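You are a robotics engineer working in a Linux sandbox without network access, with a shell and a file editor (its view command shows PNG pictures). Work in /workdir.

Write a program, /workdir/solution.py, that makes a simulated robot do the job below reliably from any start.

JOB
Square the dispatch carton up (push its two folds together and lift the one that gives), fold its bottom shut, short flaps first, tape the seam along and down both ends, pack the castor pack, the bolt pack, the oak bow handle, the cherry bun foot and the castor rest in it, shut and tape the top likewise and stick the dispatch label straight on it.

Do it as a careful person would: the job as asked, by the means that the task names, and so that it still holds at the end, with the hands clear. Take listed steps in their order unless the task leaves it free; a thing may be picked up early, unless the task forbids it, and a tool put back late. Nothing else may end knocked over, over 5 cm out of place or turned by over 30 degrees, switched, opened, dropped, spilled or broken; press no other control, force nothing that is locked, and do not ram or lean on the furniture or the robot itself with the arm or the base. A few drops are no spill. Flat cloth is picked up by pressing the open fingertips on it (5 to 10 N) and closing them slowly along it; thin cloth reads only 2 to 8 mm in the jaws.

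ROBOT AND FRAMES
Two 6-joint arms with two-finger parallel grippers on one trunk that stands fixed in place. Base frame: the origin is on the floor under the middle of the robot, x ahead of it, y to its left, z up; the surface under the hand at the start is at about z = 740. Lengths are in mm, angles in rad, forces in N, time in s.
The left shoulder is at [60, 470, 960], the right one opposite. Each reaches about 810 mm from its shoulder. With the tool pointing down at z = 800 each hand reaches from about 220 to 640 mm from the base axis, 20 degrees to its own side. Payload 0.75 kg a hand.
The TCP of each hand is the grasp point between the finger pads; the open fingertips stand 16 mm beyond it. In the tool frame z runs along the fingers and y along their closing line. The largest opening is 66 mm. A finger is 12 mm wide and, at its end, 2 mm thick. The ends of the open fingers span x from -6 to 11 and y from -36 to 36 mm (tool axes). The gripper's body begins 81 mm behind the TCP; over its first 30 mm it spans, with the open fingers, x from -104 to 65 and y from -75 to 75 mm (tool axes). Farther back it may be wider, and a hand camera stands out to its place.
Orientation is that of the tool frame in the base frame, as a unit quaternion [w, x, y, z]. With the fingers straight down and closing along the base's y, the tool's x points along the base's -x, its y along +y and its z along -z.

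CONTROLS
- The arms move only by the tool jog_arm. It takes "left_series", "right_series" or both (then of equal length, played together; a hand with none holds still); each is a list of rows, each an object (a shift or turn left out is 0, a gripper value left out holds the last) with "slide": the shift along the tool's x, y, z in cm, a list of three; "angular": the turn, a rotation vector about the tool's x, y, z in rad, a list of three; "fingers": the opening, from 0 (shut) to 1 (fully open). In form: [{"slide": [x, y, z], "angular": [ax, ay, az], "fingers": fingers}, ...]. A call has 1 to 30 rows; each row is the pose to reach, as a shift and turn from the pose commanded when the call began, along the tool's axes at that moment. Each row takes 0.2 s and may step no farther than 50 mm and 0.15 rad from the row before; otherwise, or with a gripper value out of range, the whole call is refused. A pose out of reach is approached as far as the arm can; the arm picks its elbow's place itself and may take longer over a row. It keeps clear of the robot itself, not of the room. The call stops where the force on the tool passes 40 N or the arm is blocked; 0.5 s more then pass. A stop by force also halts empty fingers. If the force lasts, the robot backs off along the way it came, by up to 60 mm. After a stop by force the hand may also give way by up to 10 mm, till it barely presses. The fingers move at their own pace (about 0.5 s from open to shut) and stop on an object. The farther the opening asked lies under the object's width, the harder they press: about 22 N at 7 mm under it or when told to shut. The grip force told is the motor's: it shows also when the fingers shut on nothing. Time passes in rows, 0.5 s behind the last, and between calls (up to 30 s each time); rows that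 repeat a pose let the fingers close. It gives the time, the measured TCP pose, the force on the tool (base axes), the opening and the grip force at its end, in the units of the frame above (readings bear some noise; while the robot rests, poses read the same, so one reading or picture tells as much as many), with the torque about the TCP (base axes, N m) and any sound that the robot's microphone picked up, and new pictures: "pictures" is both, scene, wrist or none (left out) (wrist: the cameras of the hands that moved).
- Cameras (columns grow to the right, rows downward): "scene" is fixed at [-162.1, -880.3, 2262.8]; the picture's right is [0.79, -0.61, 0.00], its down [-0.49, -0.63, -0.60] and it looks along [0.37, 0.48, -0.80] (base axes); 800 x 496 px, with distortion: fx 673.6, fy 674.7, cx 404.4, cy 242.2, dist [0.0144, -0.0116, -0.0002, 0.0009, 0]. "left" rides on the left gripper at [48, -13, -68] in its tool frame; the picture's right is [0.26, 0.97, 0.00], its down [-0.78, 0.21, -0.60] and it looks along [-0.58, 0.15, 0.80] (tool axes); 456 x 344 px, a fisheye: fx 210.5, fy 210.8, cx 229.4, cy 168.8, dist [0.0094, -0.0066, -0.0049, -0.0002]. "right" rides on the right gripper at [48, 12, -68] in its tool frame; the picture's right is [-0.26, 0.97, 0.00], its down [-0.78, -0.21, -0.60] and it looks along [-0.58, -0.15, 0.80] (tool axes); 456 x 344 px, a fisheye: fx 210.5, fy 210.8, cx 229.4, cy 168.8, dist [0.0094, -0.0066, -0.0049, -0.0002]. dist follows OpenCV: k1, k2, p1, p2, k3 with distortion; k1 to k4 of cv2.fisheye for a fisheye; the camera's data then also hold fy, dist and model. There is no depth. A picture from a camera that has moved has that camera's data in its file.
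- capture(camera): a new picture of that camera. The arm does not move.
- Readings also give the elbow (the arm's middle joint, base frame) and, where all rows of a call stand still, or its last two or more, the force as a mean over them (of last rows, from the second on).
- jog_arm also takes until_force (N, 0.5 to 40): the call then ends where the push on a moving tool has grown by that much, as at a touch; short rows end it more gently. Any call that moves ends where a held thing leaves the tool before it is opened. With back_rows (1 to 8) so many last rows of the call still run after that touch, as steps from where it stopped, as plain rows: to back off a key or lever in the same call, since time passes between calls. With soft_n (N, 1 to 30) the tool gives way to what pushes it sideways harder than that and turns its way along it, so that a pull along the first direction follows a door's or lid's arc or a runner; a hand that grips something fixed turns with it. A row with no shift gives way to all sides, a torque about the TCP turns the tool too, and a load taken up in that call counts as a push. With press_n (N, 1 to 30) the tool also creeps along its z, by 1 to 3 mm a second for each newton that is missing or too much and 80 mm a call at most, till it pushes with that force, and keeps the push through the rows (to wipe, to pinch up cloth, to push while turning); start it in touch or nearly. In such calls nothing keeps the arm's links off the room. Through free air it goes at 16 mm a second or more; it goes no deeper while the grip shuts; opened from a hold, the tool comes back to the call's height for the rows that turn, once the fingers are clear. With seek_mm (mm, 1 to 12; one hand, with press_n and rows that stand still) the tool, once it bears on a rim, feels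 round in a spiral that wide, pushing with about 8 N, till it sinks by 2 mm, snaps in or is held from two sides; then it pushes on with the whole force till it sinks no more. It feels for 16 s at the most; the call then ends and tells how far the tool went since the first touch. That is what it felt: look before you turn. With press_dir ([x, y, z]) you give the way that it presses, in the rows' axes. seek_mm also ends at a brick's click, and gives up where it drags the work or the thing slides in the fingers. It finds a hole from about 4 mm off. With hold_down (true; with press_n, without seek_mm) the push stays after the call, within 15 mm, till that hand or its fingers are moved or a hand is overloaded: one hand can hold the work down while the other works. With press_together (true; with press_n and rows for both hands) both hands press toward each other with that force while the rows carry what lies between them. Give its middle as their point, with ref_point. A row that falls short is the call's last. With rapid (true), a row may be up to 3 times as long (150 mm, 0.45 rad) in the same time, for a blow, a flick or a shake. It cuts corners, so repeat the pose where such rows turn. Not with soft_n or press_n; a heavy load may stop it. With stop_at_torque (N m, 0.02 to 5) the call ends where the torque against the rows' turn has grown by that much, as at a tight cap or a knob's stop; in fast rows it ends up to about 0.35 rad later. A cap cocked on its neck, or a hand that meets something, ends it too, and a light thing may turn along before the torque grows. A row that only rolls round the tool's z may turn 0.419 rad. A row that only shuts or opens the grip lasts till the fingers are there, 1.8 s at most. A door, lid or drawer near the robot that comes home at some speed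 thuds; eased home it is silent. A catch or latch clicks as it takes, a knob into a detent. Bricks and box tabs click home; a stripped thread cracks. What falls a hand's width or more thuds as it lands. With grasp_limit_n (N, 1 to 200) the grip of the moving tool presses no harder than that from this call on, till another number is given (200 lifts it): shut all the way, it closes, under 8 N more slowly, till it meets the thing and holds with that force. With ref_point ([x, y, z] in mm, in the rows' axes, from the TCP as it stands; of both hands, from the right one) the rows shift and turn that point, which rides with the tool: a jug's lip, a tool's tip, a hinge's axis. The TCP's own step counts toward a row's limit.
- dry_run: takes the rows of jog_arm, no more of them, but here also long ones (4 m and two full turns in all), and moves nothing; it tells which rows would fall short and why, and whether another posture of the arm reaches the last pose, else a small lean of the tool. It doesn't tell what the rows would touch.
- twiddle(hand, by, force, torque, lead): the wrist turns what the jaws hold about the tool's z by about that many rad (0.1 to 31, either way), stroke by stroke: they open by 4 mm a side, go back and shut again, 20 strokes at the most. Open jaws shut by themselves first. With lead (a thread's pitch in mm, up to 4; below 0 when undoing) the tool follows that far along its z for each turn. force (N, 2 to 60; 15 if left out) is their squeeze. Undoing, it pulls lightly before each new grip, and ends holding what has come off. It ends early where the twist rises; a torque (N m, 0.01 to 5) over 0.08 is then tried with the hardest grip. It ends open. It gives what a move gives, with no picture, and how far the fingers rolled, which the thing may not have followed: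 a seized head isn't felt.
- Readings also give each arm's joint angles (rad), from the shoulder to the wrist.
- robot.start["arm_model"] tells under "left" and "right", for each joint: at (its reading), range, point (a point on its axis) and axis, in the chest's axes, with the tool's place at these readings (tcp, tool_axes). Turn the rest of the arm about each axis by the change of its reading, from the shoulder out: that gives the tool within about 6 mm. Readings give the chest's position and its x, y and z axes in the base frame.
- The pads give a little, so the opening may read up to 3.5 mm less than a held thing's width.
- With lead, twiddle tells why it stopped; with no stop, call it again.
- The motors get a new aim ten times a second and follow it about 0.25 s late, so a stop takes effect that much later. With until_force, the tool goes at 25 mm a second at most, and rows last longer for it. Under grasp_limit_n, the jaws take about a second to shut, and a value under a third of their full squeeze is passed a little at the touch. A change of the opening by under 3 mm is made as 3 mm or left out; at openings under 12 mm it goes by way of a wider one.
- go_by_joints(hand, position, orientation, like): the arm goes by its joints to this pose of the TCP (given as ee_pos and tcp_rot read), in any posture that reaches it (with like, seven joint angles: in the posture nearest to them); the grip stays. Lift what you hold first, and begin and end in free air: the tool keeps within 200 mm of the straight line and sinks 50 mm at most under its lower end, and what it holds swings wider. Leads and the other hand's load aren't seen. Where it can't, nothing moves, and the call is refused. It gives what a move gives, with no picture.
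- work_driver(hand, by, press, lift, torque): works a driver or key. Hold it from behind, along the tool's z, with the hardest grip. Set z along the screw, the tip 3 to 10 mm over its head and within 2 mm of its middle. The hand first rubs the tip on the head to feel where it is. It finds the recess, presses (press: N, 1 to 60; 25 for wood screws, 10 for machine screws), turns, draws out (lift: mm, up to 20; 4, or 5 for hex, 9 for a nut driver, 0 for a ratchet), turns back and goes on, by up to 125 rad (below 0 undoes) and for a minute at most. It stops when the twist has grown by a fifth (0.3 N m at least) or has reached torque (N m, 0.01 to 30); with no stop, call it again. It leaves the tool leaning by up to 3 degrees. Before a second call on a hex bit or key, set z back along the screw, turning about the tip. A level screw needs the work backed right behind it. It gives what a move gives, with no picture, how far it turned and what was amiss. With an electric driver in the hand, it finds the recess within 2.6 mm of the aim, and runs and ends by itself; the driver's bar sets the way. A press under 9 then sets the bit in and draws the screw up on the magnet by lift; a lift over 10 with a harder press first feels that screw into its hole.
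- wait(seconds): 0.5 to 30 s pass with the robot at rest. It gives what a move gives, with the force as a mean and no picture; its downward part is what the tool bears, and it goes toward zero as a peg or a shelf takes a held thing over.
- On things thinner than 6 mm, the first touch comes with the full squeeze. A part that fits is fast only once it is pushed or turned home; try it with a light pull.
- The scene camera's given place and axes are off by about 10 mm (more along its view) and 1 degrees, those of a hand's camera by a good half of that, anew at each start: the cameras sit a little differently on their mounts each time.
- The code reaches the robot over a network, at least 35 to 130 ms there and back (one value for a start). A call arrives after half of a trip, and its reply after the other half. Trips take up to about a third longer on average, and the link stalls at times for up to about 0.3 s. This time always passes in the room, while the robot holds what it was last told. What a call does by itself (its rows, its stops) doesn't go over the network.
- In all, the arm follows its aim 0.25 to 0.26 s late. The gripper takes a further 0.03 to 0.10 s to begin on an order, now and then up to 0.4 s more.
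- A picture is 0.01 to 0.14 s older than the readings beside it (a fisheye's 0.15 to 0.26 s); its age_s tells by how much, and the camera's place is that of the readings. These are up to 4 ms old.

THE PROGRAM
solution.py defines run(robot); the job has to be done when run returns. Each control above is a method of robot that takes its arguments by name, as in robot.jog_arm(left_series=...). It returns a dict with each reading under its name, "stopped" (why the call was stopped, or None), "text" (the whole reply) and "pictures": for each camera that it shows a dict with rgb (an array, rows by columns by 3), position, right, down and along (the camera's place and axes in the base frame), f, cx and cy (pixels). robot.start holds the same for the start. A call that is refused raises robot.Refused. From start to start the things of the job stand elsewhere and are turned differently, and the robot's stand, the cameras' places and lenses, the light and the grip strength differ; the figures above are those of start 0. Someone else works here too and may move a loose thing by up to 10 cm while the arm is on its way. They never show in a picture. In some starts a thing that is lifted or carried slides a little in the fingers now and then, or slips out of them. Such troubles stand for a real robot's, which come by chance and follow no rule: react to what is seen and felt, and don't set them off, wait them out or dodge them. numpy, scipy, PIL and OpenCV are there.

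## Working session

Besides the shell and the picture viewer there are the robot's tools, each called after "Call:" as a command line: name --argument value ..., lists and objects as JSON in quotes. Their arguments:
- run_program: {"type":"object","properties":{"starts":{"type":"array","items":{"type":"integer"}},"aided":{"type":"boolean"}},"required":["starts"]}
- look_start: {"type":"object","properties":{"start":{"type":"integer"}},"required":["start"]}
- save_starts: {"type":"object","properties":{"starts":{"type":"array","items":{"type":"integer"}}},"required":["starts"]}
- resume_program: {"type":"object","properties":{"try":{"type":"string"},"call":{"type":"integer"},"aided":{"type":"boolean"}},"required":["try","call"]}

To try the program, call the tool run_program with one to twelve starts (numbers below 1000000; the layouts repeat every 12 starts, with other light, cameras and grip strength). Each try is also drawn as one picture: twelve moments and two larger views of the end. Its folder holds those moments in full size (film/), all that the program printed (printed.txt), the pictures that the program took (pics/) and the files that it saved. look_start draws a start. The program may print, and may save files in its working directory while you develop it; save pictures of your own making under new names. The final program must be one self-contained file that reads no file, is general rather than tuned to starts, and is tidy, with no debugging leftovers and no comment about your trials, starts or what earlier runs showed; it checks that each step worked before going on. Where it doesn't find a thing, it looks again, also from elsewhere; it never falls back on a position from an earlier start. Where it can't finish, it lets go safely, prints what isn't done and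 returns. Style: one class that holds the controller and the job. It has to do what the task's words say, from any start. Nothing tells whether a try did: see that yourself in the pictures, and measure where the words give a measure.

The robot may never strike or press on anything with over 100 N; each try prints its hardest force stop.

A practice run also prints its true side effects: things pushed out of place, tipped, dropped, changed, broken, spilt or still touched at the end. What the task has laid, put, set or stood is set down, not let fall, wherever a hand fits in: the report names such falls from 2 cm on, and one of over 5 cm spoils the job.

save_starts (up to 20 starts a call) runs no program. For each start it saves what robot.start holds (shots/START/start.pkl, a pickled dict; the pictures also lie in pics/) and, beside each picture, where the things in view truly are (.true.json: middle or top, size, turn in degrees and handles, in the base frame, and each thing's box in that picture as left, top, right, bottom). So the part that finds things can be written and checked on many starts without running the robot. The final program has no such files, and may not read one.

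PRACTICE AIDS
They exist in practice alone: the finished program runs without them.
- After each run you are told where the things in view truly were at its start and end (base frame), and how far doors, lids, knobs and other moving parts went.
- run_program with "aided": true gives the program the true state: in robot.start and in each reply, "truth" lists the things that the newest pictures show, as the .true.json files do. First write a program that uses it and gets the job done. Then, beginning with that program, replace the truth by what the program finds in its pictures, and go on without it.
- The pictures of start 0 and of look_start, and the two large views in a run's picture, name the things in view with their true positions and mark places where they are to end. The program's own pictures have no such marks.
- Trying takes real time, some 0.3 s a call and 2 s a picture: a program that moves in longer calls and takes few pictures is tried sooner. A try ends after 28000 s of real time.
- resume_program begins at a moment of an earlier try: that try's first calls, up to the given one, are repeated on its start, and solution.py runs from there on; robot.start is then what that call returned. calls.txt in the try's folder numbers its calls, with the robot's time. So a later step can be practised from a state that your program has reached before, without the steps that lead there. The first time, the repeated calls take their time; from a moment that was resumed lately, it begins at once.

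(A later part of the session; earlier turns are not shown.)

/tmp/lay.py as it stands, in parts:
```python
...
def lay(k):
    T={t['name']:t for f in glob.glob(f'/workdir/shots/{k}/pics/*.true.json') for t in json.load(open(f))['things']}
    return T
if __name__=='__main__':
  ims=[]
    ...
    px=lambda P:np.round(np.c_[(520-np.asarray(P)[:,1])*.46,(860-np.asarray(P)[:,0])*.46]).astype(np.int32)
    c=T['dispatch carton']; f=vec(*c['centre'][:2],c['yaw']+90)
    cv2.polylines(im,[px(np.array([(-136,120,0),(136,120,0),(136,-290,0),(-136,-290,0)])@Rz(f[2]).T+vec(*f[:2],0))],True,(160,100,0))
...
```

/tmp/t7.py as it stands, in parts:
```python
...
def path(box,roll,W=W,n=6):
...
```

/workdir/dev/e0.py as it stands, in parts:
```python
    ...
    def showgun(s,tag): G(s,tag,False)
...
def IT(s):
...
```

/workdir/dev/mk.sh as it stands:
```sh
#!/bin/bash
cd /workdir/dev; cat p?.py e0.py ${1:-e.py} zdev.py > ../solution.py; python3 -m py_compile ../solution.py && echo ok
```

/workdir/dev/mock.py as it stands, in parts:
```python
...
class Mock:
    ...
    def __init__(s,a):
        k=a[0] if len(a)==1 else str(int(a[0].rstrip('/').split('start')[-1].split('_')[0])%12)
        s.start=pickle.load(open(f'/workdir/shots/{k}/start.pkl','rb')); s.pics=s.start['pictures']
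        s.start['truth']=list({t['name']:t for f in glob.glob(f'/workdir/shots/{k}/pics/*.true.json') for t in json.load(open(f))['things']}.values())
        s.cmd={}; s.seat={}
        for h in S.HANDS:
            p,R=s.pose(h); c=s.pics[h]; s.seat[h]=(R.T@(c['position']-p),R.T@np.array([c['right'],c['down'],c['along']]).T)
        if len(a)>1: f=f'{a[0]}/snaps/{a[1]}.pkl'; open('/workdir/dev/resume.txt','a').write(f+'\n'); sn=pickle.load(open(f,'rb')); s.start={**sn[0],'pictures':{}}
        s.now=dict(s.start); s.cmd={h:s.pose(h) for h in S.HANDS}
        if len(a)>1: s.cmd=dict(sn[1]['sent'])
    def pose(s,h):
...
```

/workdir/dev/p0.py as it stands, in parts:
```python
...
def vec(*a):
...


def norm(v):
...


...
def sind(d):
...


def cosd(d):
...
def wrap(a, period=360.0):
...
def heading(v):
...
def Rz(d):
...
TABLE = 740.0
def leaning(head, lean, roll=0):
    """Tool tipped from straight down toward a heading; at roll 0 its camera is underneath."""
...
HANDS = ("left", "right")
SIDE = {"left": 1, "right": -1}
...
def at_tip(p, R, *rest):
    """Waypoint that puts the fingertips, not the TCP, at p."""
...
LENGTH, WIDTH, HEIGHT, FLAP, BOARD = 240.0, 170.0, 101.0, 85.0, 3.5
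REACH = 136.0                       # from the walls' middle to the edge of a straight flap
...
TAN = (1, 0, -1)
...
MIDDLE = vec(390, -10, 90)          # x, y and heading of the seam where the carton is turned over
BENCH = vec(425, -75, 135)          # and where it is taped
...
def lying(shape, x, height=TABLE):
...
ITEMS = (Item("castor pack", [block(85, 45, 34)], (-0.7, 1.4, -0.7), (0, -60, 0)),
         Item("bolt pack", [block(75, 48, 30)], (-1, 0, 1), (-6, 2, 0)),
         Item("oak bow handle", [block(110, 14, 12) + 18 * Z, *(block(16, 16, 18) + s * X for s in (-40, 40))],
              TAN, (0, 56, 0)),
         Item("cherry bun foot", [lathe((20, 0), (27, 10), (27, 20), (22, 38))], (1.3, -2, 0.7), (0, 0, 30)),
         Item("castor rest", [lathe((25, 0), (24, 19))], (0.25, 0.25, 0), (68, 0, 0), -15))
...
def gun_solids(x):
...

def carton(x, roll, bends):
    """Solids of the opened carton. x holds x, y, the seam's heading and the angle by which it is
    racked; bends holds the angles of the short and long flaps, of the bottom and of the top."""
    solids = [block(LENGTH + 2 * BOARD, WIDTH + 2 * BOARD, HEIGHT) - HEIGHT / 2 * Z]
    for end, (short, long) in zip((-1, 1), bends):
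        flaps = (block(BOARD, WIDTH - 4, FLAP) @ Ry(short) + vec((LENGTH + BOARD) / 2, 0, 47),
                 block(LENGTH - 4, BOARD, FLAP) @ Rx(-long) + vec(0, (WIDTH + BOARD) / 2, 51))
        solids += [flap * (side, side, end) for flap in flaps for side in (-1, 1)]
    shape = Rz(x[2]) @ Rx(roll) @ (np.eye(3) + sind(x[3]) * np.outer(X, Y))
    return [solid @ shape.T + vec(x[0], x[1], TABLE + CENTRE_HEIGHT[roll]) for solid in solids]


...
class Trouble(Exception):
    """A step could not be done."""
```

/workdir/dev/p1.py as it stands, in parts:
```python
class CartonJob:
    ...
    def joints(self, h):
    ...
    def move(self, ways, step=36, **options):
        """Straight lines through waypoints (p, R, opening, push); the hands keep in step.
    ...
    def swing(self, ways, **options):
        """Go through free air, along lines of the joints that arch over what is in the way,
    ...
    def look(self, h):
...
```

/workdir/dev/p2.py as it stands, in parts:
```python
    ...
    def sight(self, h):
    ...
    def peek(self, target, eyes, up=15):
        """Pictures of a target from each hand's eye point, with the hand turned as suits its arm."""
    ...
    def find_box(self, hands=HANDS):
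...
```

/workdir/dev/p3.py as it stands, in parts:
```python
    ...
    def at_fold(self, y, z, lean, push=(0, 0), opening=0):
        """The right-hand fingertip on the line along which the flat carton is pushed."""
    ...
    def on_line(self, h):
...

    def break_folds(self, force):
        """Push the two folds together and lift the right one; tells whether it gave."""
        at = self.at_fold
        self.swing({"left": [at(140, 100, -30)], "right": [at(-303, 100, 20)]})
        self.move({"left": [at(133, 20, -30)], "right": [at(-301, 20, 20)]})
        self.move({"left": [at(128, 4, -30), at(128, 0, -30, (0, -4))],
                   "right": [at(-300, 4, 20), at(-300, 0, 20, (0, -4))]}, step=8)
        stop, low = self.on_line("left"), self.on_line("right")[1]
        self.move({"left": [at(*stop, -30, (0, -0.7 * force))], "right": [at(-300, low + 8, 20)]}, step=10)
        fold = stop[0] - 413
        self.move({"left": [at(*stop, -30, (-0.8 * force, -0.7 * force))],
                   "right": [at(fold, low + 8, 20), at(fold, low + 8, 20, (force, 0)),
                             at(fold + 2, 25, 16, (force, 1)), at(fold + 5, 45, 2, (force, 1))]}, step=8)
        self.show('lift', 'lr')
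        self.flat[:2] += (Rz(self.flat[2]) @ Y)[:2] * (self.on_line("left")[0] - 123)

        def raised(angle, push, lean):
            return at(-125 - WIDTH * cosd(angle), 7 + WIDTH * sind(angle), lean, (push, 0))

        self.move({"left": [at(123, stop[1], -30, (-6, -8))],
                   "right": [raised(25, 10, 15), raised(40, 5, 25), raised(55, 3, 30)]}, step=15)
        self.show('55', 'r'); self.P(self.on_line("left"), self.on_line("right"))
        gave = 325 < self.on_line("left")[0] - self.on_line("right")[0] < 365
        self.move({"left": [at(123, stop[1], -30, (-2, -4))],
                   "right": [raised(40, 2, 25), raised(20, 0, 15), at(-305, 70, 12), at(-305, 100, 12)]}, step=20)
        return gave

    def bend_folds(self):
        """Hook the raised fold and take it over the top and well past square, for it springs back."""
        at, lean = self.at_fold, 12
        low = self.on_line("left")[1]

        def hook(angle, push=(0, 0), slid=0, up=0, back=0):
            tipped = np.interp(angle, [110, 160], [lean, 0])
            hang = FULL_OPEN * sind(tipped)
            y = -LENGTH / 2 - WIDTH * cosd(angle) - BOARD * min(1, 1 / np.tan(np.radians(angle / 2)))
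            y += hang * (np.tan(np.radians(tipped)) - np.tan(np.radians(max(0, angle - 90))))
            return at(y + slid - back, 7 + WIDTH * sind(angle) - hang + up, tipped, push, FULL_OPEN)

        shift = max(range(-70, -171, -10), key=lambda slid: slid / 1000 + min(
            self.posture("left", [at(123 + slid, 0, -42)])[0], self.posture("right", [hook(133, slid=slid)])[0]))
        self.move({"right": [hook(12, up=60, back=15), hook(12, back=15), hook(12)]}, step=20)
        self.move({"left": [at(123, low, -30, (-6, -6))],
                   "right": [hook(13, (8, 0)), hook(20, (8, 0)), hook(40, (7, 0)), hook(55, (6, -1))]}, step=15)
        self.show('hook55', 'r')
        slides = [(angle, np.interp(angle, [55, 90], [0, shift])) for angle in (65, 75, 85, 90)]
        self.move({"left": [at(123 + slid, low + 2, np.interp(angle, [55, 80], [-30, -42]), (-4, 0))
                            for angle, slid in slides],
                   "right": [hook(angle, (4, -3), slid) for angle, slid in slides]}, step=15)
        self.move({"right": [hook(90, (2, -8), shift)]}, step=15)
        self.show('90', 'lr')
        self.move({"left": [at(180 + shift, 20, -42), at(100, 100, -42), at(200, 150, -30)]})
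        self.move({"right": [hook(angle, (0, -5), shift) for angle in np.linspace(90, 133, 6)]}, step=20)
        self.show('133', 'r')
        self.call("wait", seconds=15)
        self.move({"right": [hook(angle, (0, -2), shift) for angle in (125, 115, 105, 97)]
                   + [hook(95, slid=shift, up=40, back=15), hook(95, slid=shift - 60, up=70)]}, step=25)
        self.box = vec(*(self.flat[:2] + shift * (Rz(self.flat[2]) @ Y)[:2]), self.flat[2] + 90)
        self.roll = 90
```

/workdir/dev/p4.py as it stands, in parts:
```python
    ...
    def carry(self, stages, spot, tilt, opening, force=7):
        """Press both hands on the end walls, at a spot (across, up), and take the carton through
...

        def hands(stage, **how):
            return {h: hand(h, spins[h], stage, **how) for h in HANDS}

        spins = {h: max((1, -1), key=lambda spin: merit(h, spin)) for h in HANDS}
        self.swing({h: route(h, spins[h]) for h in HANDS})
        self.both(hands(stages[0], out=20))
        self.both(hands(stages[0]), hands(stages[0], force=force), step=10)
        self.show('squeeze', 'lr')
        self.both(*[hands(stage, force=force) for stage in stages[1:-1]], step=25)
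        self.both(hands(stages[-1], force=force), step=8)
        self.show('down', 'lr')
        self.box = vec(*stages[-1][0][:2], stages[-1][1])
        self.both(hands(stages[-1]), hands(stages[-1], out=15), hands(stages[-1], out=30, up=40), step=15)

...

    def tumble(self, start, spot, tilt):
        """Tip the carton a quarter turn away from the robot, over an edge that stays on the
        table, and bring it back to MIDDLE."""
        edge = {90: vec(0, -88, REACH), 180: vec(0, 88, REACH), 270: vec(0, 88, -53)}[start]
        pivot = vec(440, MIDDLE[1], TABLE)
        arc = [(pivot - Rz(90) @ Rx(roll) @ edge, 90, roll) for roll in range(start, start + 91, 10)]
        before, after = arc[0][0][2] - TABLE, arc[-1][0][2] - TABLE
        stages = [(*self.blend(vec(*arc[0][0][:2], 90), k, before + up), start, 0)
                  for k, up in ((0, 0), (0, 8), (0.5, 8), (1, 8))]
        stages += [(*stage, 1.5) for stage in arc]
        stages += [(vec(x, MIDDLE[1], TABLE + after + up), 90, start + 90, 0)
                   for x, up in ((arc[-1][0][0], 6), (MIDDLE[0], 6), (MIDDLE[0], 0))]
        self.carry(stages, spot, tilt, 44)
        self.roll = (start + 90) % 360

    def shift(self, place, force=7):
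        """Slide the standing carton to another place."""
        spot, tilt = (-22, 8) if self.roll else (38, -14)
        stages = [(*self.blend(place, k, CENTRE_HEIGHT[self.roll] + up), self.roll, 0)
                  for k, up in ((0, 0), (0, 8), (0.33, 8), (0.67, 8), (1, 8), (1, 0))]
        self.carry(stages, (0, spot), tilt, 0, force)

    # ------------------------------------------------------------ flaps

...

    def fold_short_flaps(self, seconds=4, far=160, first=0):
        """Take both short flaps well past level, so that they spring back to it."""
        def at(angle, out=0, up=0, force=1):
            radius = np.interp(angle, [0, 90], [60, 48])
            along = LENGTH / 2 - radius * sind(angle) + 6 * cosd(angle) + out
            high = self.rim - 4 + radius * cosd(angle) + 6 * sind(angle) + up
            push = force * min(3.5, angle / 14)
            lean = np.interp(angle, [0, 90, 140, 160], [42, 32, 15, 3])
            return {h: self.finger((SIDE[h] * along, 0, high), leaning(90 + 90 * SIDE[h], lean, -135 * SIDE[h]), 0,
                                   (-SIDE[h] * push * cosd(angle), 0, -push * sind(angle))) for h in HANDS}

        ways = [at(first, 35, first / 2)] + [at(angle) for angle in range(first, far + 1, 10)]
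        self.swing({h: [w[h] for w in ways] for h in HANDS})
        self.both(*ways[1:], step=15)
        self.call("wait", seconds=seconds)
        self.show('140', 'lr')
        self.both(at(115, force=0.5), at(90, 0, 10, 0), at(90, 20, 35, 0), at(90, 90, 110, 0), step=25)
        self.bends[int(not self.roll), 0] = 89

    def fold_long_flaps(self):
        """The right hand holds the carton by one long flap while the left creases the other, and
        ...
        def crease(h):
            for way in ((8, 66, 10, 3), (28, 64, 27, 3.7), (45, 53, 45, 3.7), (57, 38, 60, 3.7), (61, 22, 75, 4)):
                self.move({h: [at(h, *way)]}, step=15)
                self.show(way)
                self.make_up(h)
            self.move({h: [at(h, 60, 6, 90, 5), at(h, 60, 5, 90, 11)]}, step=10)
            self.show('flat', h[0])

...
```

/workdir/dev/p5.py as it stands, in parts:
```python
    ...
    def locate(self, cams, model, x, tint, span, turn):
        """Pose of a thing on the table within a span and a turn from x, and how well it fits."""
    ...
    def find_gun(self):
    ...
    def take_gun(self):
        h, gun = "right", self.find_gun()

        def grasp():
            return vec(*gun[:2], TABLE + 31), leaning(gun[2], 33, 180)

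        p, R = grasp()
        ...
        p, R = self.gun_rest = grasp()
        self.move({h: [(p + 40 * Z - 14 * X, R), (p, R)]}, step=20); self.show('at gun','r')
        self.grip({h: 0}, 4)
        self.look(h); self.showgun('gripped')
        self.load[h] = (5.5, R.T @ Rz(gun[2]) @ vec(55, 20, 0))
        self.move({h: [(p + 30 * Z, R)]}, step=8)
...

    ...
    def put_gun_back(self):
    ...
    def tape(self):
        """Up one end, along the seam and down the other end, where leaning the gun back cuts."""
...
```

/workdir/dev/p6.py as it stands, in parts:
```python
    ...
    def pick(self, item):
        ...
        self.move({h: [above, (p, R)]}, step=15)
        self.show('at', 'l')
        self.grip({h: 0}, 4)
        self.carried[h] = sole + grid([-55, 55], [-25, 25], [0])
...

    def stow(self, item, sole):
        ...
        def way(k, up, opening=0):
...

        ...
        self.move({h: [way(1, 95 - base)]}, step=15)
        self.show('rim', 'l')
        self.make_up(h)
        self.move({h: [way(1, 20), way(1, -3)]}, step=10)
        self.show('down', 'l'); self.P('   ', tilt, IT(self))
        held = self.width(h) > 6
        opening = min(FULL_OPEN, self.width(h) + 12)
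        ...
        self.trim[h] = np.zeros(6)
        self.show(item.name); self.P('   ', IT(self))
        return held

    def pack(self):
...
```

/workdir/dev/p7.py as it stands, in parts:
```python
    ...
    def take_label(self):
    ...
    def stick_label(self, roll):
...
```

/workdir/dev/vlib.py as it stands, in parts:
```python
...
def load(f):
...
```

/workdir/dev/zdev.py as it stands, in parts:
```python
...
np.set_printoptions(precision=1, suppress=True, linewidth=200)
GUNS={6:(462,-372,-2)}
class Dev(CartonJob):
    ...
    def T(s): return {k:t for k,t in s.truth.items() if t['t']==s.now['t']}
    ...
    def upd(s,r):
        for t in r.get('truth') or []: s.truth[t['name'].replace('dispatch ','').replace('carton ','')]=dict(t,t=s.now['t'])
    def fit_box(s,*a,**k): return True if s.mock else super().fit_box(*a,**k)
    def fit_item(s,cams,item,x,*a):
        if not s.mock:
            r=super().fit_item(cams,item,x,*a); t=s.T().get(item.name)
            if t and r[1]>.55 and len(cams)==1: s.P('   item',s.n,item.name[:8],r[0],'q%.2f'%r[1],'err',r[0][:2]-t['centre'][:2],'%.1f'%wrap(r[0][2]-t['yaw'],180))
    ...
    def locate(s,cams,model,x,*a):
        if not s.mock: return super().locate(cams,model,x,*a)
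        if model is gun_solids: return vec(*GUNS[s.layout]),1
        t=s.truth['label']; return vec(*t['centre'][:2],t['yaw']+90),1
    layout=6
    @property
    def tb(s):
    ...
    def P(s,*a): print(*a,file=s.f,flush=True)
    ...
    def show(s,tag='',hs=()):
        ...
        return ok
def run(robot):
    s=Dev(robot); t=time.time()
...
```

```bash
cd /workdir && python3 - <<'E'
import sys; sys.path.insert(0,'/tmp')
from lay import *
for k in range(12): print(k,[n.replace('dispatch ','').replace('carton ','') for n in lay(k)])
print(lay(0))
E
```

```text
0 ['castor pack', 'bolt pack', 'oak bow handle', 'cherry bun foot', 'castor rest', 'label', 'back bottom flap', 'right bottom flap', 'back wall', 'front bottom flap', 'left bottom flap', 'right wall', 'left wall', 'back top flap', 'right top flap', 'front top flap']
1 ['carton', 'castor pack', 'inside', 'bolt pack', 'oak bow handle', 'cherry bun foot', 'castor rest', 'label', 'front bottom flap', 'back bottom flap', 'left bottom flap', 'back wall', 'left wall', 'front top flap', 'left top flap', 'back top flap']
2 ['carton', 'castor pack', 'inside', 'bolt pack', 'oak bow handle', 'cherry bun foot', 'castor rest', 'label', 'back bottom flap', 'right bottom flap', 'back wall', 'front bottom flap', 'left bottom flap', 'left wall', 'back top flap']
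3 ['carton', 'castor pack', 'inside', 'bolt pack', 'oak bow handle', 'cherry bun foot', 'castor rest', 'label', 'back bottom flap', 'back wall', 'front bottom flap', 'back top flap', 'left bottom flap', 'left wall', 'front top flap', 'left top flap']
4 ['carton', 'castor pack', 'inside', 'bolt pack', 'oak bow handle', 'cherry bun foot', 'castor rest', 'label', 'front bottom flap', 'back bottom flap', 'left bottom flap', 'back wall', 'left wall', 'front top flap', 'left top flap', 'back top flap']
5 ['carton', 'castor pack', 'inside', 'bolt pack', 'oak bow handle', 'cherry bun foot', 'castor rest', 'label', 'back bottom flap', 'front bottom flap', 'left bottom flap', 'back wall', 'left wall', 'back top flap', 'front top flap', 'left top flap']
6 ['carton', 'castor pack', 'inside', 'bolt pack', 'oak bow handle', 'cherry bun foot', 'castor rest', 'label', 'back bottom flap', 'front bottom flap', 'left bottom flap', 'back wall', 'left wall', 'left top flap', 'back top flap', 'front top flap']
7 ['carton', 'castor pack', 'inside', 'bolt pack', 'oak bow handle', 'cherry bun foot', 'castor rest', 'label', 'back wall', 'back bottom flap', 'front bottom flap', 'left wall', 'left bottom flap', 'back top flap', 'front top flap', 'left top flap']
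8 ['castor pack', 'inside', 'bolt pack', 'oak bow handle', 'cherry bun foot', 'castor rest', 'label', 'back bottom flap', 'front bottom flap', 'left bottom flap', 'right bottom flap', 'back wall', 'left wall', 'back top flap', 'front top flap', 'left top flap']
9 ['castor pack', 'inside', 'bolt pack', 'oak bow handle', 'cherry bun foot', 'castor rest', 'label', 'back bottom flap', 'right bottom flap', 'back wall', 'front bottom flap', 'left bottom flap', 'right wall', 'left wall', 'back top flap', 'right top flap']
10 ['carton', 'castor pack', 'inside', 'bolt pack', 'oak bow handle', 'cherry bun foot', 'castor rest', 'label', 'back bottom flap', 'right bottom flap', 'front bottom flap', 'left bottom flap', 'back wall', 'right wall', 'left wall', 'back top flap']
11 ['carton', 'castor pack', 'inside', 'bolt pack', 'oak bow handle', 'cherry bun foot', 'castor rest', 'label', 'back bottom flap', 'front bottom flap', 'left bottom flap', 'back wall', 'left wall', 'back top flap', 'left top flap', 'front top flap']
{'castor pack': {'name': 'castor pack', 'centre': [459.0, 400.0, 757.0], 'size': [85.0, 45.0, 34.0], 'yaw': 156.0, 'tilt': 0, 'foot_top_z': [740.0, 774.0], 'box': [284, 133, 337, 188]}, 'bolt pack': {'name': 'bolt pack', 'centre': [565.0, 266.0, 755.0], 'size': [75.0, 48.0, 30.0], 'yaw': -123.0, 'tilt': 0, 'foot_top_z': [740.0, 770.0], 'box': [202, 174, 249, 216]}, 'oak bow handle': {'name': 'oak bow handle', 'centre': [423.0, 285.0, 755.0], 'size': [110.0, 16.0, 30.0], 'yaw': 104.0, 'tilt': 0, 'foot_top_z': [740.0, 770.0], 'box': [218, 121, 289, 141]}, 'cherry bun foot': {'name': 'cherry bun foot', 'centre': [670.0, 282.0, 759.0], 'size': [54.0, 54.0, 38.0], 'yaw': -176.0, 'tilt': 0, 'foot_top_z': [740.0, 778.0], 'box': [214, 221, 237, 245]}, 'castor rest': {'name':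 'castor rest', 'centre': [324.0, 363.0, 749.0], 'size': [50.0, 50.0, 19.0], 'yaw': -139.0, 'tilt': 0, 'foot_top_z': [740.0, 759.0], 'box': [297, 64, 334, 100]}, 'dispatch label': {'name': 'dispatch label', 'centre': [462.0, -498.0, 815.0], 'size': [76.0, 114.0, 0.0], 'yaw': -86.0, 'tilt': 0, 'foot_top_z': [814.0, 816.0]}, 'dispatch carton back bottom flap': {'name': 'dispatch carton back bottom flap', 'centre': [336.0, -82.0, 752.0], 'handles': [[292.0, -110.0, 752.0]], 'moves': 'turns', 'axis': [-0.27, -0.96, 0.0], 'pivot': [378.0, -93.0, 752.0], 'now': 0.0, 'shut_open': [90.0, 0.0], 'box': [3, -10, 130, 125]}, 'dispatch carton right bottom flap': {'name': 'dispatch carton right bottom flap', 'centre': [331.0, -116.0, 745.0], 'handles': [[304.0, -81.0, 744.0]], 'moves': 'turns', 'axis': [0.27, 0.96, -0.03], 'pivot': [372.0, -128.0, 745.0], 'now': -0.0, 'shut_open': [90.0, 0.0]}, 'dispatch carton back wall': {'name': 'dispatch carton back wall', 'centre': [427.0, -107.0, 752.0], 'moves': 'turns', 'axis': [-0.96, 0.27, 0.0], 'pivot': [395.0, -222.0, 750.0], 'now': 178.0, 'shut_open': [90.0, 0.0], 'box': [10, 38, 114, 140]}, 'dispatch carton front bottom flap': {'name': 'dispatch carton front bottom flap', 'centre': [382.0, 82.0, 742.0], 'handles': [[358.0, 129.0, 742.0]], 'moves': 'turns', 'axis': [0.27, 0.96, 0.0], 'pivot': [423.0, 71.0, 742.0], 'now': 0.0, 'shut_open': [90.0, 0.0], 'box': [72, 24, 211, 107]}, 'dispatch carton left bottom flap': {'name': 'dispatch carton left bottom flap', 'centre': [395.0, 115.0, 749.0], 'handles': [[354.0, 98.0, 750.0]], 'moves': 'turns', 'axis': [-0.27, -0.96, 0.03], 'pivot': [436.0, 103.0, 749.0], 'now': 0.0, 'shut_open': [90.0, 0.0], 'box': [99, 47, 209, 142]}, 'dispatch carton right wall': {'name': 'dispatch carton right wall', 'centre':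 [417.0, -141.0, 745.0], 'moves': 'turns', 'axis': [-0.96, 0.27, 0.0], 'pivot': [440.0, -59.0, 743.0], 'now': 2.0, 'shut_open': [90.0, 0.0]}, 'dispatch carton left wall': {'name': 'dispatch carton left wall', 'centre': [481.0, 91.0, 749.0], 'moves': 'turns', 'axis': [-0.96, 0.27, 0.0], 'pivot': [459.0, 9.0, 750.0], 'now': 2.0, 'shut_open': [90.0, 0.0], 'box': [96, 96, 191, 179]}, 'dispatch carton back top flap': {'name': 'dispatch carton back top flap', 'centre': [517.0, -132.0, 752.0], 'handles': [[551.0, -141.0, 752.0]], 'moves': 'turns', 'axis': [0.27, 0.96, 0.0], 'pivot': [475.0, -120.0, 752.0], 'now': 0.0, 'shut_open': [90.0, 0.0], 'box': [18, 106, 57, 141]}, 'dispatch carton right top flap': {'name': 'dispatch carton right top flap', 'centre': [504.0, -165.0, 745.0], 'handles': [[537.0, -174.0, 745.0]], 'moves': 'turns', 'axis': [-0.27, -0.96, 0.03], 'pivot': [462.0, -153.0, 745.0], 'now': -0.0, 'shut_open': [90.0, 0.0]}, 'dispatch carton front top flap': {'name': 'dispatch carton front top flap', 'centre': [562.0, 32.0, 742.0], 'handles': [[596.0, 23.0, 742.0]], 'moves': 'turns', 'axis': [-0.27, -0.96, 0.0], 'pivot': [521.0, 44.0, 742.0], 'now': 0.0, 'shut_open': [90.0, 0.0]}}
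```

```bash
cd /workdir && python3 - <<'E'
import glob,pickle,json,re
G={}
for d in sorted(glob.glob('runs/*')):
    k=int(d.split('start')[-1])%12
    if k in G: continue
    try: r=pickle.load(open(d+'/rec.pkl','rb'))
    except Exception: continue
    for x in r[:25]:
        for t in (x.get('truth') or []) if isinstance(x,dict) else []:
            if t['name']=='red tape gun' and k not in G: G[k]=t
print({k:(t['centre'],t['yaw']) for k,t in sorted(G.items())})
pickle.dump(G,open('dev/guns.pkl','wb'))
E
grep -l "tape gun" shots/*/pics/*.true.json | head
```

```text
{1: ([490.0, -340.0, 769.0], 2.0), 2: ([566.0, -341.0, 769.0], -7.0), 3: ([560.0, -361.0, 769.0], 5.0), 4: ([422.0, -350.0, 769.0], -2.0), 5: ([510.0, -318.0, 769.0], 3.0), 6: ([499.0, -350.0, 769.0], 0.0), 7: ([392.0, -321.0, 769.0], -9.0), 10: ([449.0, -349.0, 769.0], 0.0)}
```

```bash
cd /workdir && python3 - <<'E'
p=open('/tmp/lay.py').read()
p=p.replace("    return T\n","""    G=pickle.load(open('/workdir/dev/guns.pkl','rb'))
    if k in G: T['red tape gun']=G[k]
    b=T['dispatch carton front bottom flap']; a=heading(b['axis']); a=wrap(a-90,180)
    T['flat']=vec(*(vec(*b['centre'])+Rz(a)@X*94)[:2],a)
    return T
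""").replace("c=T['dispatch carton']; f=vec(*c['centre'][:2],c['yaw']+90)","f=T['flat']")
open('/tmp/lay.py','w').write(p)
E
python3 /tmp/lay.py; cp /tmp/lay.py dev/lay.py
```

```text
0 [472.5  56.5 -15.7] None None
1 [424.2  23.3  16.3] ([490.0, -340.0], 2.0) None
2 [503.2  18.7 -16.3] ([566.0, -341.0], -7.0) None
3 [490.7  16.1 -21.2] ([560.0, -361.0], 5.0) None
4 [407.5  36.6  -5.8] ([422.0, -350.0], -2.0) None
5 [445.9  53.2  -2.3] ([510.0, -318.0], 3.0) None
6 [490.  40.   0.] ([499.0, -350.0], 0.0) None
7 [386.   63.9   0.6] ([392.0, -321.0], -9.0) None
8 [439.5  41.7  13.3] None None
9 [489.   70.2  -1.7] None None
10 [440.  40.   0.] ([449.0, -349.0], 0.0) None
11 [474.1  10.2 -11.5] None None
```

View /tmp/a.png

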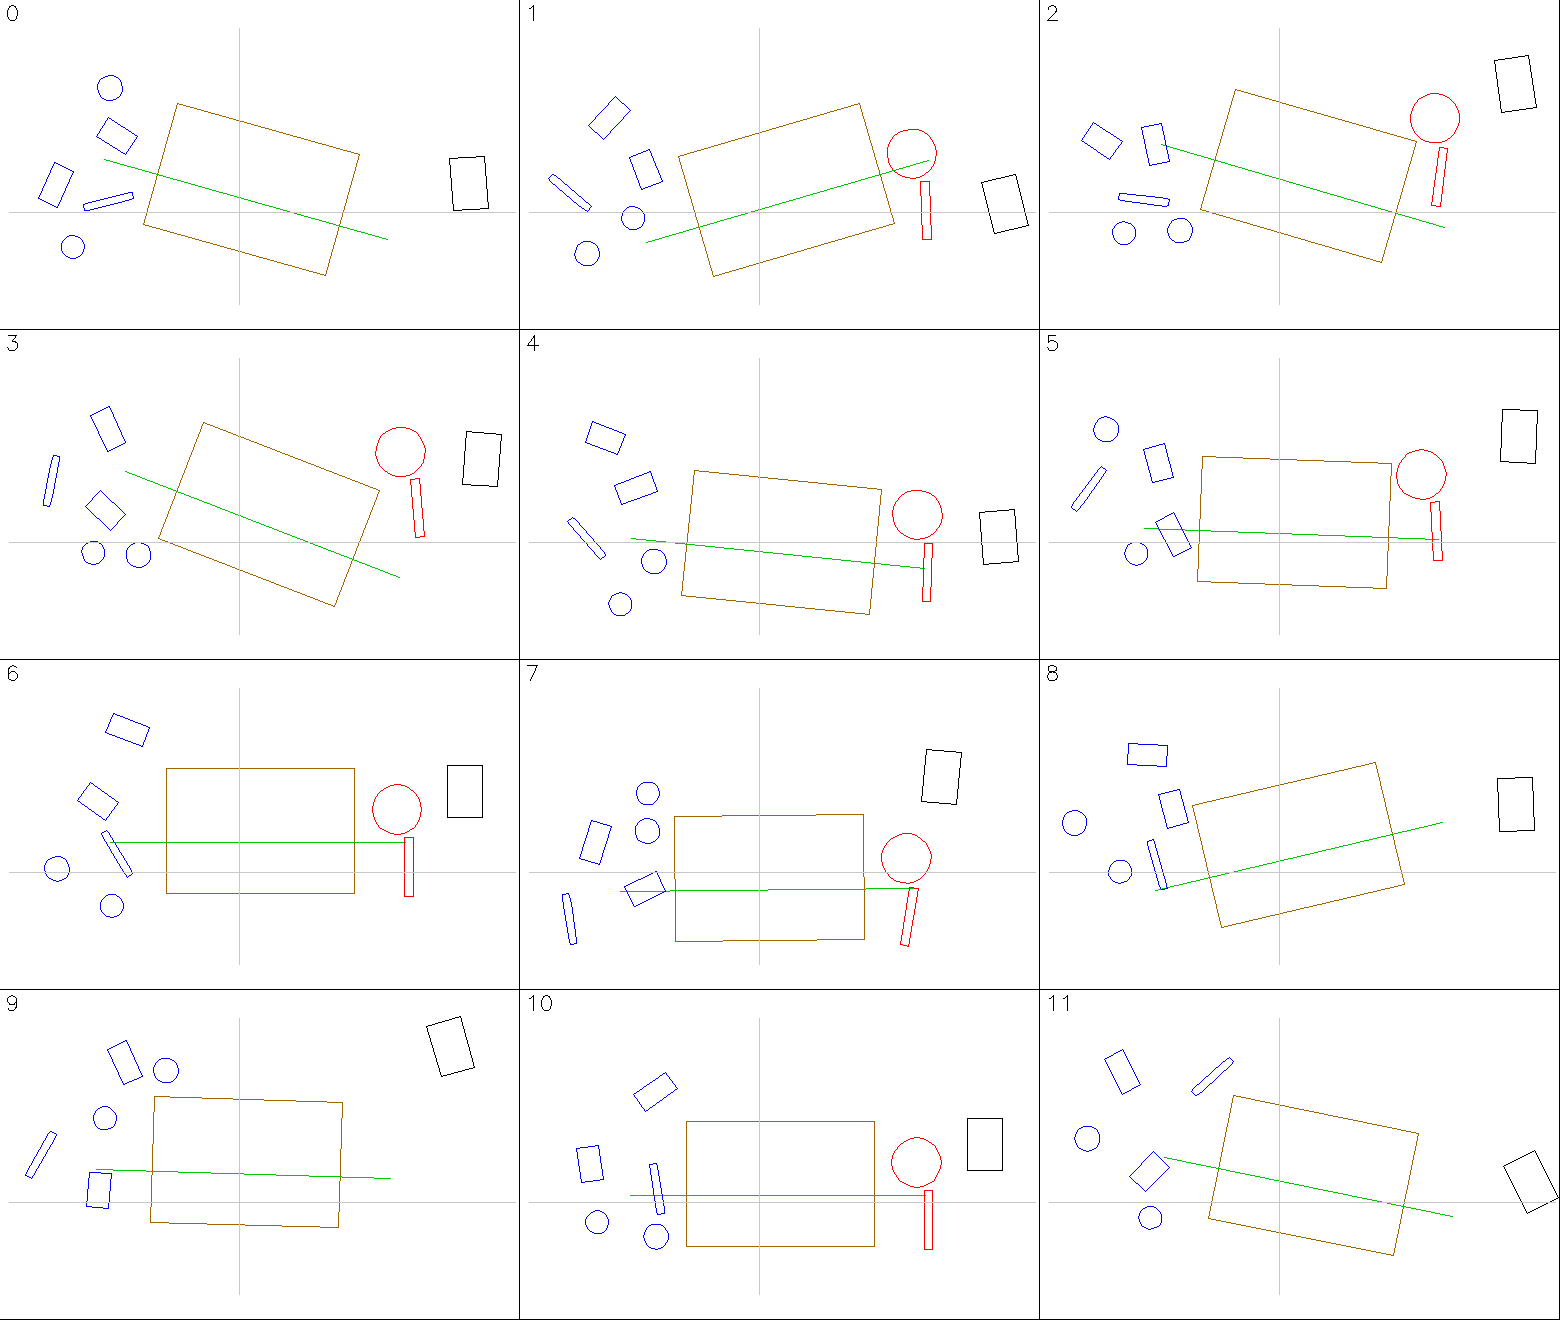

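```bash
cd /workdir && python3 - <<'E'
p=open('dev/p0.py').read()
p=p.replace('''def carton(x, roll, bends):''','''def flat_solids(x):
    return lying([np.array([(a, b, top - c) for a in (-REACH, REACH) for b, top in ((119, 7), (-289, 13.5))
                            for c in (0, 2 * BOARD)])], x)


def carton(x, roll, bends):''')
open('dev/p0.py','w').write(p)

p=open('dev/p3.py').read()
a=p.index("    def break_folds"); b=p.index("    def bend_folds")
p=p[:a]+'''    def fit_flat(self, cams, span):
        flat, share = self.locate(cams, flat_solids, self.flat, TAN, span, 24)
        self.P('   flat', flat, share, [self.locate([c], flat_solids, flat, TAN, 30, 0)[0] - flat for c in cams])
        if share > 0.55:
            self.flat = flat
        return share > 0.55

    def look_for_flat(self):
        for back, high in ((110, 1100), (60, 1040), (150, 1140)):
            middle = vec(*self.flat[:2], TABLE) - 85 * Rz(self.flat[2]) @ Y
            eyes = {h: vec(middle[0] - back, middle[1] + 190 * SIDE[h], high) for h in HANDS}
            if self.fit_flat(self.peek(middle, eyes), 120):
                return
        raise Trouble("the flat carton was not found")

    def make_room(self):
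        """Rake the flat carton's right end nearer where the tape roll is in the right hand's way."""
        h, roll = "right", gun_solids(self.find_gun())[0].mean(0)
        for _ in range(3):
            C, origin = Rz(self.flat[2]), vec(*self.flat[:2], TABLE)
            x, y, _ = C.T @ (roll - origin)
            self.P('   roll', x, y)
            if np.hypot(x + 25, min(0, y + 365)) > 66:
                return
            R = leaning(self.flat[2] + 10, 22)
            ways = [at_tip(origin + C @ vec(along, -245, up), R, 0, (0, 0, -push)) for along, up, push in (
                (160, 110, 0), (160, 20, 0), (160, 2, 0), (155, 2, 2), (x + 78, 2, 2), (x + 88, 8, 0), (x + 88, 110, 0))]
            self.swing({h: ways})
            self.move({h: ways[1:]}, step=15)
            self.look_for_flat()

    def break_folds(self, force, height):
        """Push the two folds together and lift the right one; tells whether it gave."""
        at = self.at_fold
        for _ in range(3):
            before = self.flat
            self.swing({"left": [at(131, 100, -12), at(128, 0, -30)], "right": [at(-303, 100, 20)]}, hold=1)
            if not self.fit_flat([self.sight(h) for h in HANDS], 30):
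                self.look_for_flat()
            elif norm(self.flat - before) < 15:
                break
        self.move({"left": [at(131, 20, -12)], "right": [at(-301, 20, 20)]})
        self.move({"left": [at(130, 4, -14), at(128, 2, -30), at(128, 0, -30, (0, -4))],
                   "right": [at(-300, 4, 20), at(-300, 2, 20), at(-300, 0, 20, (0, -4))]}, step=8)
        stop, low = self.on_line("left"), self.on_line("right")[1] + height
        self.P('   table', self.on_line("left"), self.on_line("right"))
        self.move({"left": [at(*stop, -30, (0, -0.7 * force))], "right": [at(-300, low, 20)]}, step=10)
        fold = stop[0] - 413
        self.move({"left": [at(*stop, -30, (-0.8 * force, -0.7 * force))],
                   "right": [at(fold, low, 20), at(fold, low, 20, (force, 0)),
                             at(fold + 2, 25, 16, (force, 1)), at(fold + 5, 45, 2, (force, 1))]}, step=8)
        self.show('lift'); self.P('   ', self.on_line("left"), self.on_line("right"))
        self.flat = self.flat + Rz(self.flat[2]) @ Y * (self.on_line("left")[0] - 123)

        def raised(angle, push, lean):
            return at(-125 - WIDTH * cosd(angle), 7 + WIDTH * sind(angle), lean, (push, 0))

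        self.move({"left": [at(123, stop[1], -30, (-8, -9))],
                   "right": [raised(25, 11, 15), raised(40, 9, 25)]}, step=15)
        self.show('40'); self.P('   ', self.on_line("left"), self.on_line("right"))
        gave = 360 < self.on_line("left")[0] - self.on_line("right")[0] < 388
        if gave:
            self.move({"left": [at(123, stop[1], -30, (-6, -8))], "right": [raised(55, 3, 30)]}, step=15)
        self.move({"left": [at(123, stop[1], -30, (-2, -4))],
                   "right": [raised(40, 2, 25), raised(20, 0, 15), at(-305, 70, 12), at(-305, 100, 12)]}, step=20)
        return gave

'''+p[b:]
p=p.replace("range(-70, -171, -10)","range(-110, -171, -10)")
p=p.replace('''        slides = [(angle, np.interp(angle, [55, 90], [0, shift])) for angle in (65, 75, 85, 90)]
        self.move({"left": [at(123 + slid, low + 2, np.interp(angle, [55, 80], [-30, -42]), (-4, 0))''','''        slides = [(62, -45), (70, -110), (80, (shift - 110) / 2), (90, shift)]
        self.move({"left": [at(123 + slid, low + 2, -30 if angle < 75 else -42, (-4, 0))''')
p=p.replace("at(180 + shift, 20, -42), at(100, 100, -42)","at(150 + shift, 30, -42), at(100, 100, -42)")
p=p.replace("self.show('hook55', 'r')","self.show('hook55')").replace("self.show('90', 'lr')","self.show('90')").replace("self.show('133', 'r')","self.show('133')")
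p+='''
    def square_up(self):
        self.flat = self.calibrate()
        self.make_room()
        for force, height in ((20, 8), (24, 6), (24, 10), (28, 8)):
            if self.break_folds(force, height):
                self.bend_folds()
                self.find_box()
                return
            self.move({"left": [self.at_fold(130, 100, -20)]}, step=20)
            self.look_for_flat()
        raise Trouble("the folds did not give")
'''
open('dev/p3.py','w').write(p)

p=open('dev/p4.py').read()
p=p.replace("        self.show('squeeze', 'lr')\n","").replace("        self.show('down', 'lr')\n","").replace("        self.show('140', 'lr')\n","        self.show('140')\n")
p=p.replace("                self.show(way)\n","").replace("self.show('flat', h[0])","self.show('flat')").replace("seconds=4, far","seconds=6, far")
p=p.replace('''    def tumble(self, start, spot, tilt):
        """Tip the carton a quarter turn away from the robot, over an edge that stays on the
        table, and bring it back to MIDDLE."""
        edge = {90: vec(0, -88, REACH), 180: vec(0, 88, REACH), 270: vec(0, 88, -53)}[start]
''','''    def tumble(self):
        """Tip the carton a quarter turn away from the robot, over an edge that stays on the
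        table, and bring it back to MIDDLE."""
        start = self.roll
        edge, spot, tilt = {90: (vec(0, -88, REACH), (52, 0), 8), 180: (vec(0, 88, REACH), (-52, 0), 8),
                            270: (vec(0, 88, -53), (-52, 42), -14)}[start]
''')
p=p.replace("        self.roll = (start + 90) % 360\n","        self.roll = (start + 90) % 360\n        self.find_box()\n")
p=p.replace("        self.carry(stages, (0, spot), tilt, 0, force)\n","        self.carry(stages, (0, spot), tilt, 0, force)\n        self.find_box()\n")
open('dev/p4.py','w').write(p)
p=open('dev/p6.py').read()
p=p.replace("        self.show('at', 'l')\n","").replace("        self.show('rim', 'l')\n","").replace("        self.show('down', 'l'); self.P('   ', tilt, IT(self))\n","").replace("self.show(item.name); self.P('   ', IT(self))","self.P(self.n, item.name, IT(self))")
open('dev/p6.py','w').write(p)
p=open('dev/p5.py').read()
p=p.replace("; self.show('at gun','r')","").replace("        self.look(h); self.showgun('gripped')\n","")
open('dev/p5.py','w').write(p)
E
cat > dev/p8.py <<'E'

    # ------------------------------------------------------------ the job

    def shut(self):
        """Fold the upper end of the standing carton shut, short flaps first."""
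        self.fold_short_flaps()
        self.find_box()
        self.shift(BENCH)
        self.fold_long_flaps()

    def seal(self):
        self.take_gun()
        self.find_box(["left"])
        self.tape()
        self.put_gun_back()
        self.find_box()

    def turn_over(self):
        self.shift(MIDDLE)
        self.tumble()
        self.tumble()

    def label(self):
        roll = self.take_label()
        self.find_box(["left"])
        self.stick_label(roll)
        self.find_box()
E
python3 - <<'E'
p=open('/workdir/dev/zdev.py').read()
p=p.replace("GUNS={6:(462,-372,-2)}","GUNS={k:(t['centre'][0]-38,t['centre'][1]-18,t['yaw']) for k,t in pickle.load(open('/workdir/dev/guns.pkl','rb')).items()}")
p=p.replace("""        for t in r.get('truth') or []: s.truth[t['name'].replace('dispatch ','').replace('carton ','')]=dict(t,t=s.now['t'])
""","""        for t in r.get('truth') or []:
            k=t['name'].replace('dispatch ','').replace('carton ',''); o=s.truth.get(k)
            if o and 'now' not in t and k!='inside' and s.now['t']-o['t']<9 and norm(vec(*t['centre'])-o['centre'])>12 and min(norm(s.pose(h)[0]-c) for h in HANDS for c in (t['centre'],o['centre']))>(260 if k=='carton' else 110) and not(k in[i.name for i in ITEMS] and norm(vec(*t['centre'][:2])-s.box[:2])<150): s.P('  MOVED',s.n,k,o['centre'],t['centre'])
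            s.truth[k]=dict(t,t=s.now['t'])
""")
p=p.replace("""        if model is gun_solids: return vec(*GUNS[s.layout]),1
""","""        if model is gun_solids: return vec(*GUNS.get(s.layout,(450,-360,0))),1
        if model is flat_solids: return x,1
""").replace("    layout=6\n","""    layout=property(lambda s:s.robot.layout)
    def calibrate(s):
        if not s.mock:
            f=super().calibrate(); s.P('cal',f,*[np.degrees(x) for x in s.offset.values()]); return f
        b=s.truth['front bottom flap']; a=wrap(heading(b['axis'])-90,180); return vec(*(vec(*b['centre'])+Rz(a)@X*94)[:2],a)
""")
p=p.replace("def run(robot):","""def logged(name):
    f=getattr(Dev,name)
    def g(s,*a,**k):
        r=f(s,*a,**k); s.show(name); return r
    setattr(Dev,name,g)
for name in 'square_up tumble shift fold_short_flaps fold_long_flaps seal pack label'.split(): logged(name)
def run(robot):""")
open('/workdir/dev/zdev.py','w').write(p)
p=open('/workdir/dev/mock.py').read()
p=p.replace("        s.start=pickle","        s.layout=int(k); s.start=pickle")
open('/workdir/dev/mock.py','w').write(p)
E
cat > dev/e.py <<'E'
def exp(s):
    s.square_up(); s.tumble(); s.shut(); s.seal(); s.turn_over(); s.pack(); s.find_box(); s.shut(); s.seal(); s.label()
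E
sh dev/mk.sh && for k in 0 1 2 3 4 5 6 7 8 9 10 11; do echo -n "$k "; python3 dev/mock.py $k | head -1; done
```

```text
ok
0 Traceback run:1575 exp:1477 g:1570 square_up:968 Trouble('the folds did not give')
1 Traceback run:1575 exp:1477 g:1570 square_up:968 Trouble('the folds did not give')
2 Traceback run:1575 exp:1477 g:1570 square_up:962 break_folds:894 swing:634 Trouble('the left hand cannot reach [472.  -0. 856.]')
3 Traceback run:1575 exp:1477 g:1570 square_up:962 break_folds:894 swing:634 Trouble('the left hand cannot reach [452. -14. 856.]')
4 Traceback run:1575 exp:1477 g:1570 square_up:968 Trouble('the folds did not give')
5 Traceback run:1575 exp:1477 g:1570 square_up:968 Trouble('the folds did not give')
6 Traceback run:1575 exp:1477 g:1570 square_up:968 Trouble('the folds did not give')
7 Traceback run:1575 exp:1477 g:1570 square_up:968 Trouble('the folds did not give')
8 Traceback run:1575 exp:1477 g:1570 square_up:968 Trouble('the folds did not give')
9 Traceback run:1575 exp:1477 g:1570 square_up:968 Trouble('the folds did not give')
10 Traceback run:1575 exp:1477 g:1570 square_up:968 Trouble('the folds did not give')
11 Traceback run:1575 exp:1477 g:1570 square_up:968 Trouble('the folds did not give')
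```

```bash
cd /workdir && python3 - <<'E'
p=open('/workdir/dev/zdev.py').read()
p=p.replace("    def fit_box(s,","    def joints(s,h): return s.plan[h] if s.mock and h in s.plan else super().joints(h)\n    def fit_box(s,")
open('/workdir/dev/zdev.py','w').write(p)
E
cat > dev/mall <<'E'
#!/bin/bash
cd /workdir; for k in ${@:-0 1 2 3 4 5 6 7 8 9 10 11}; do echo -n "$k "; python3 dev/mock.py $k | head -1; done
E
chmod +x dev/mall; sh dev/mk.sh && dev/mall
```

```text
ok
0 real 7 s, sim 611 s
1 real 8 s, sim 632 s
2 real 8 s, sim 599 s
3 real 8 s, sim 613 s
4 real 8 s, sim 605 s
5 real 8 s, sim 605 s
6 real 8 s, sim 614 s
7 real 8 s, sim 601 s
8 real 8 s, sim 639 s
9 real 7 s, sim 622 s
10 real 8 s, sim 604 s
11 real 7 s, sim 609 s
```

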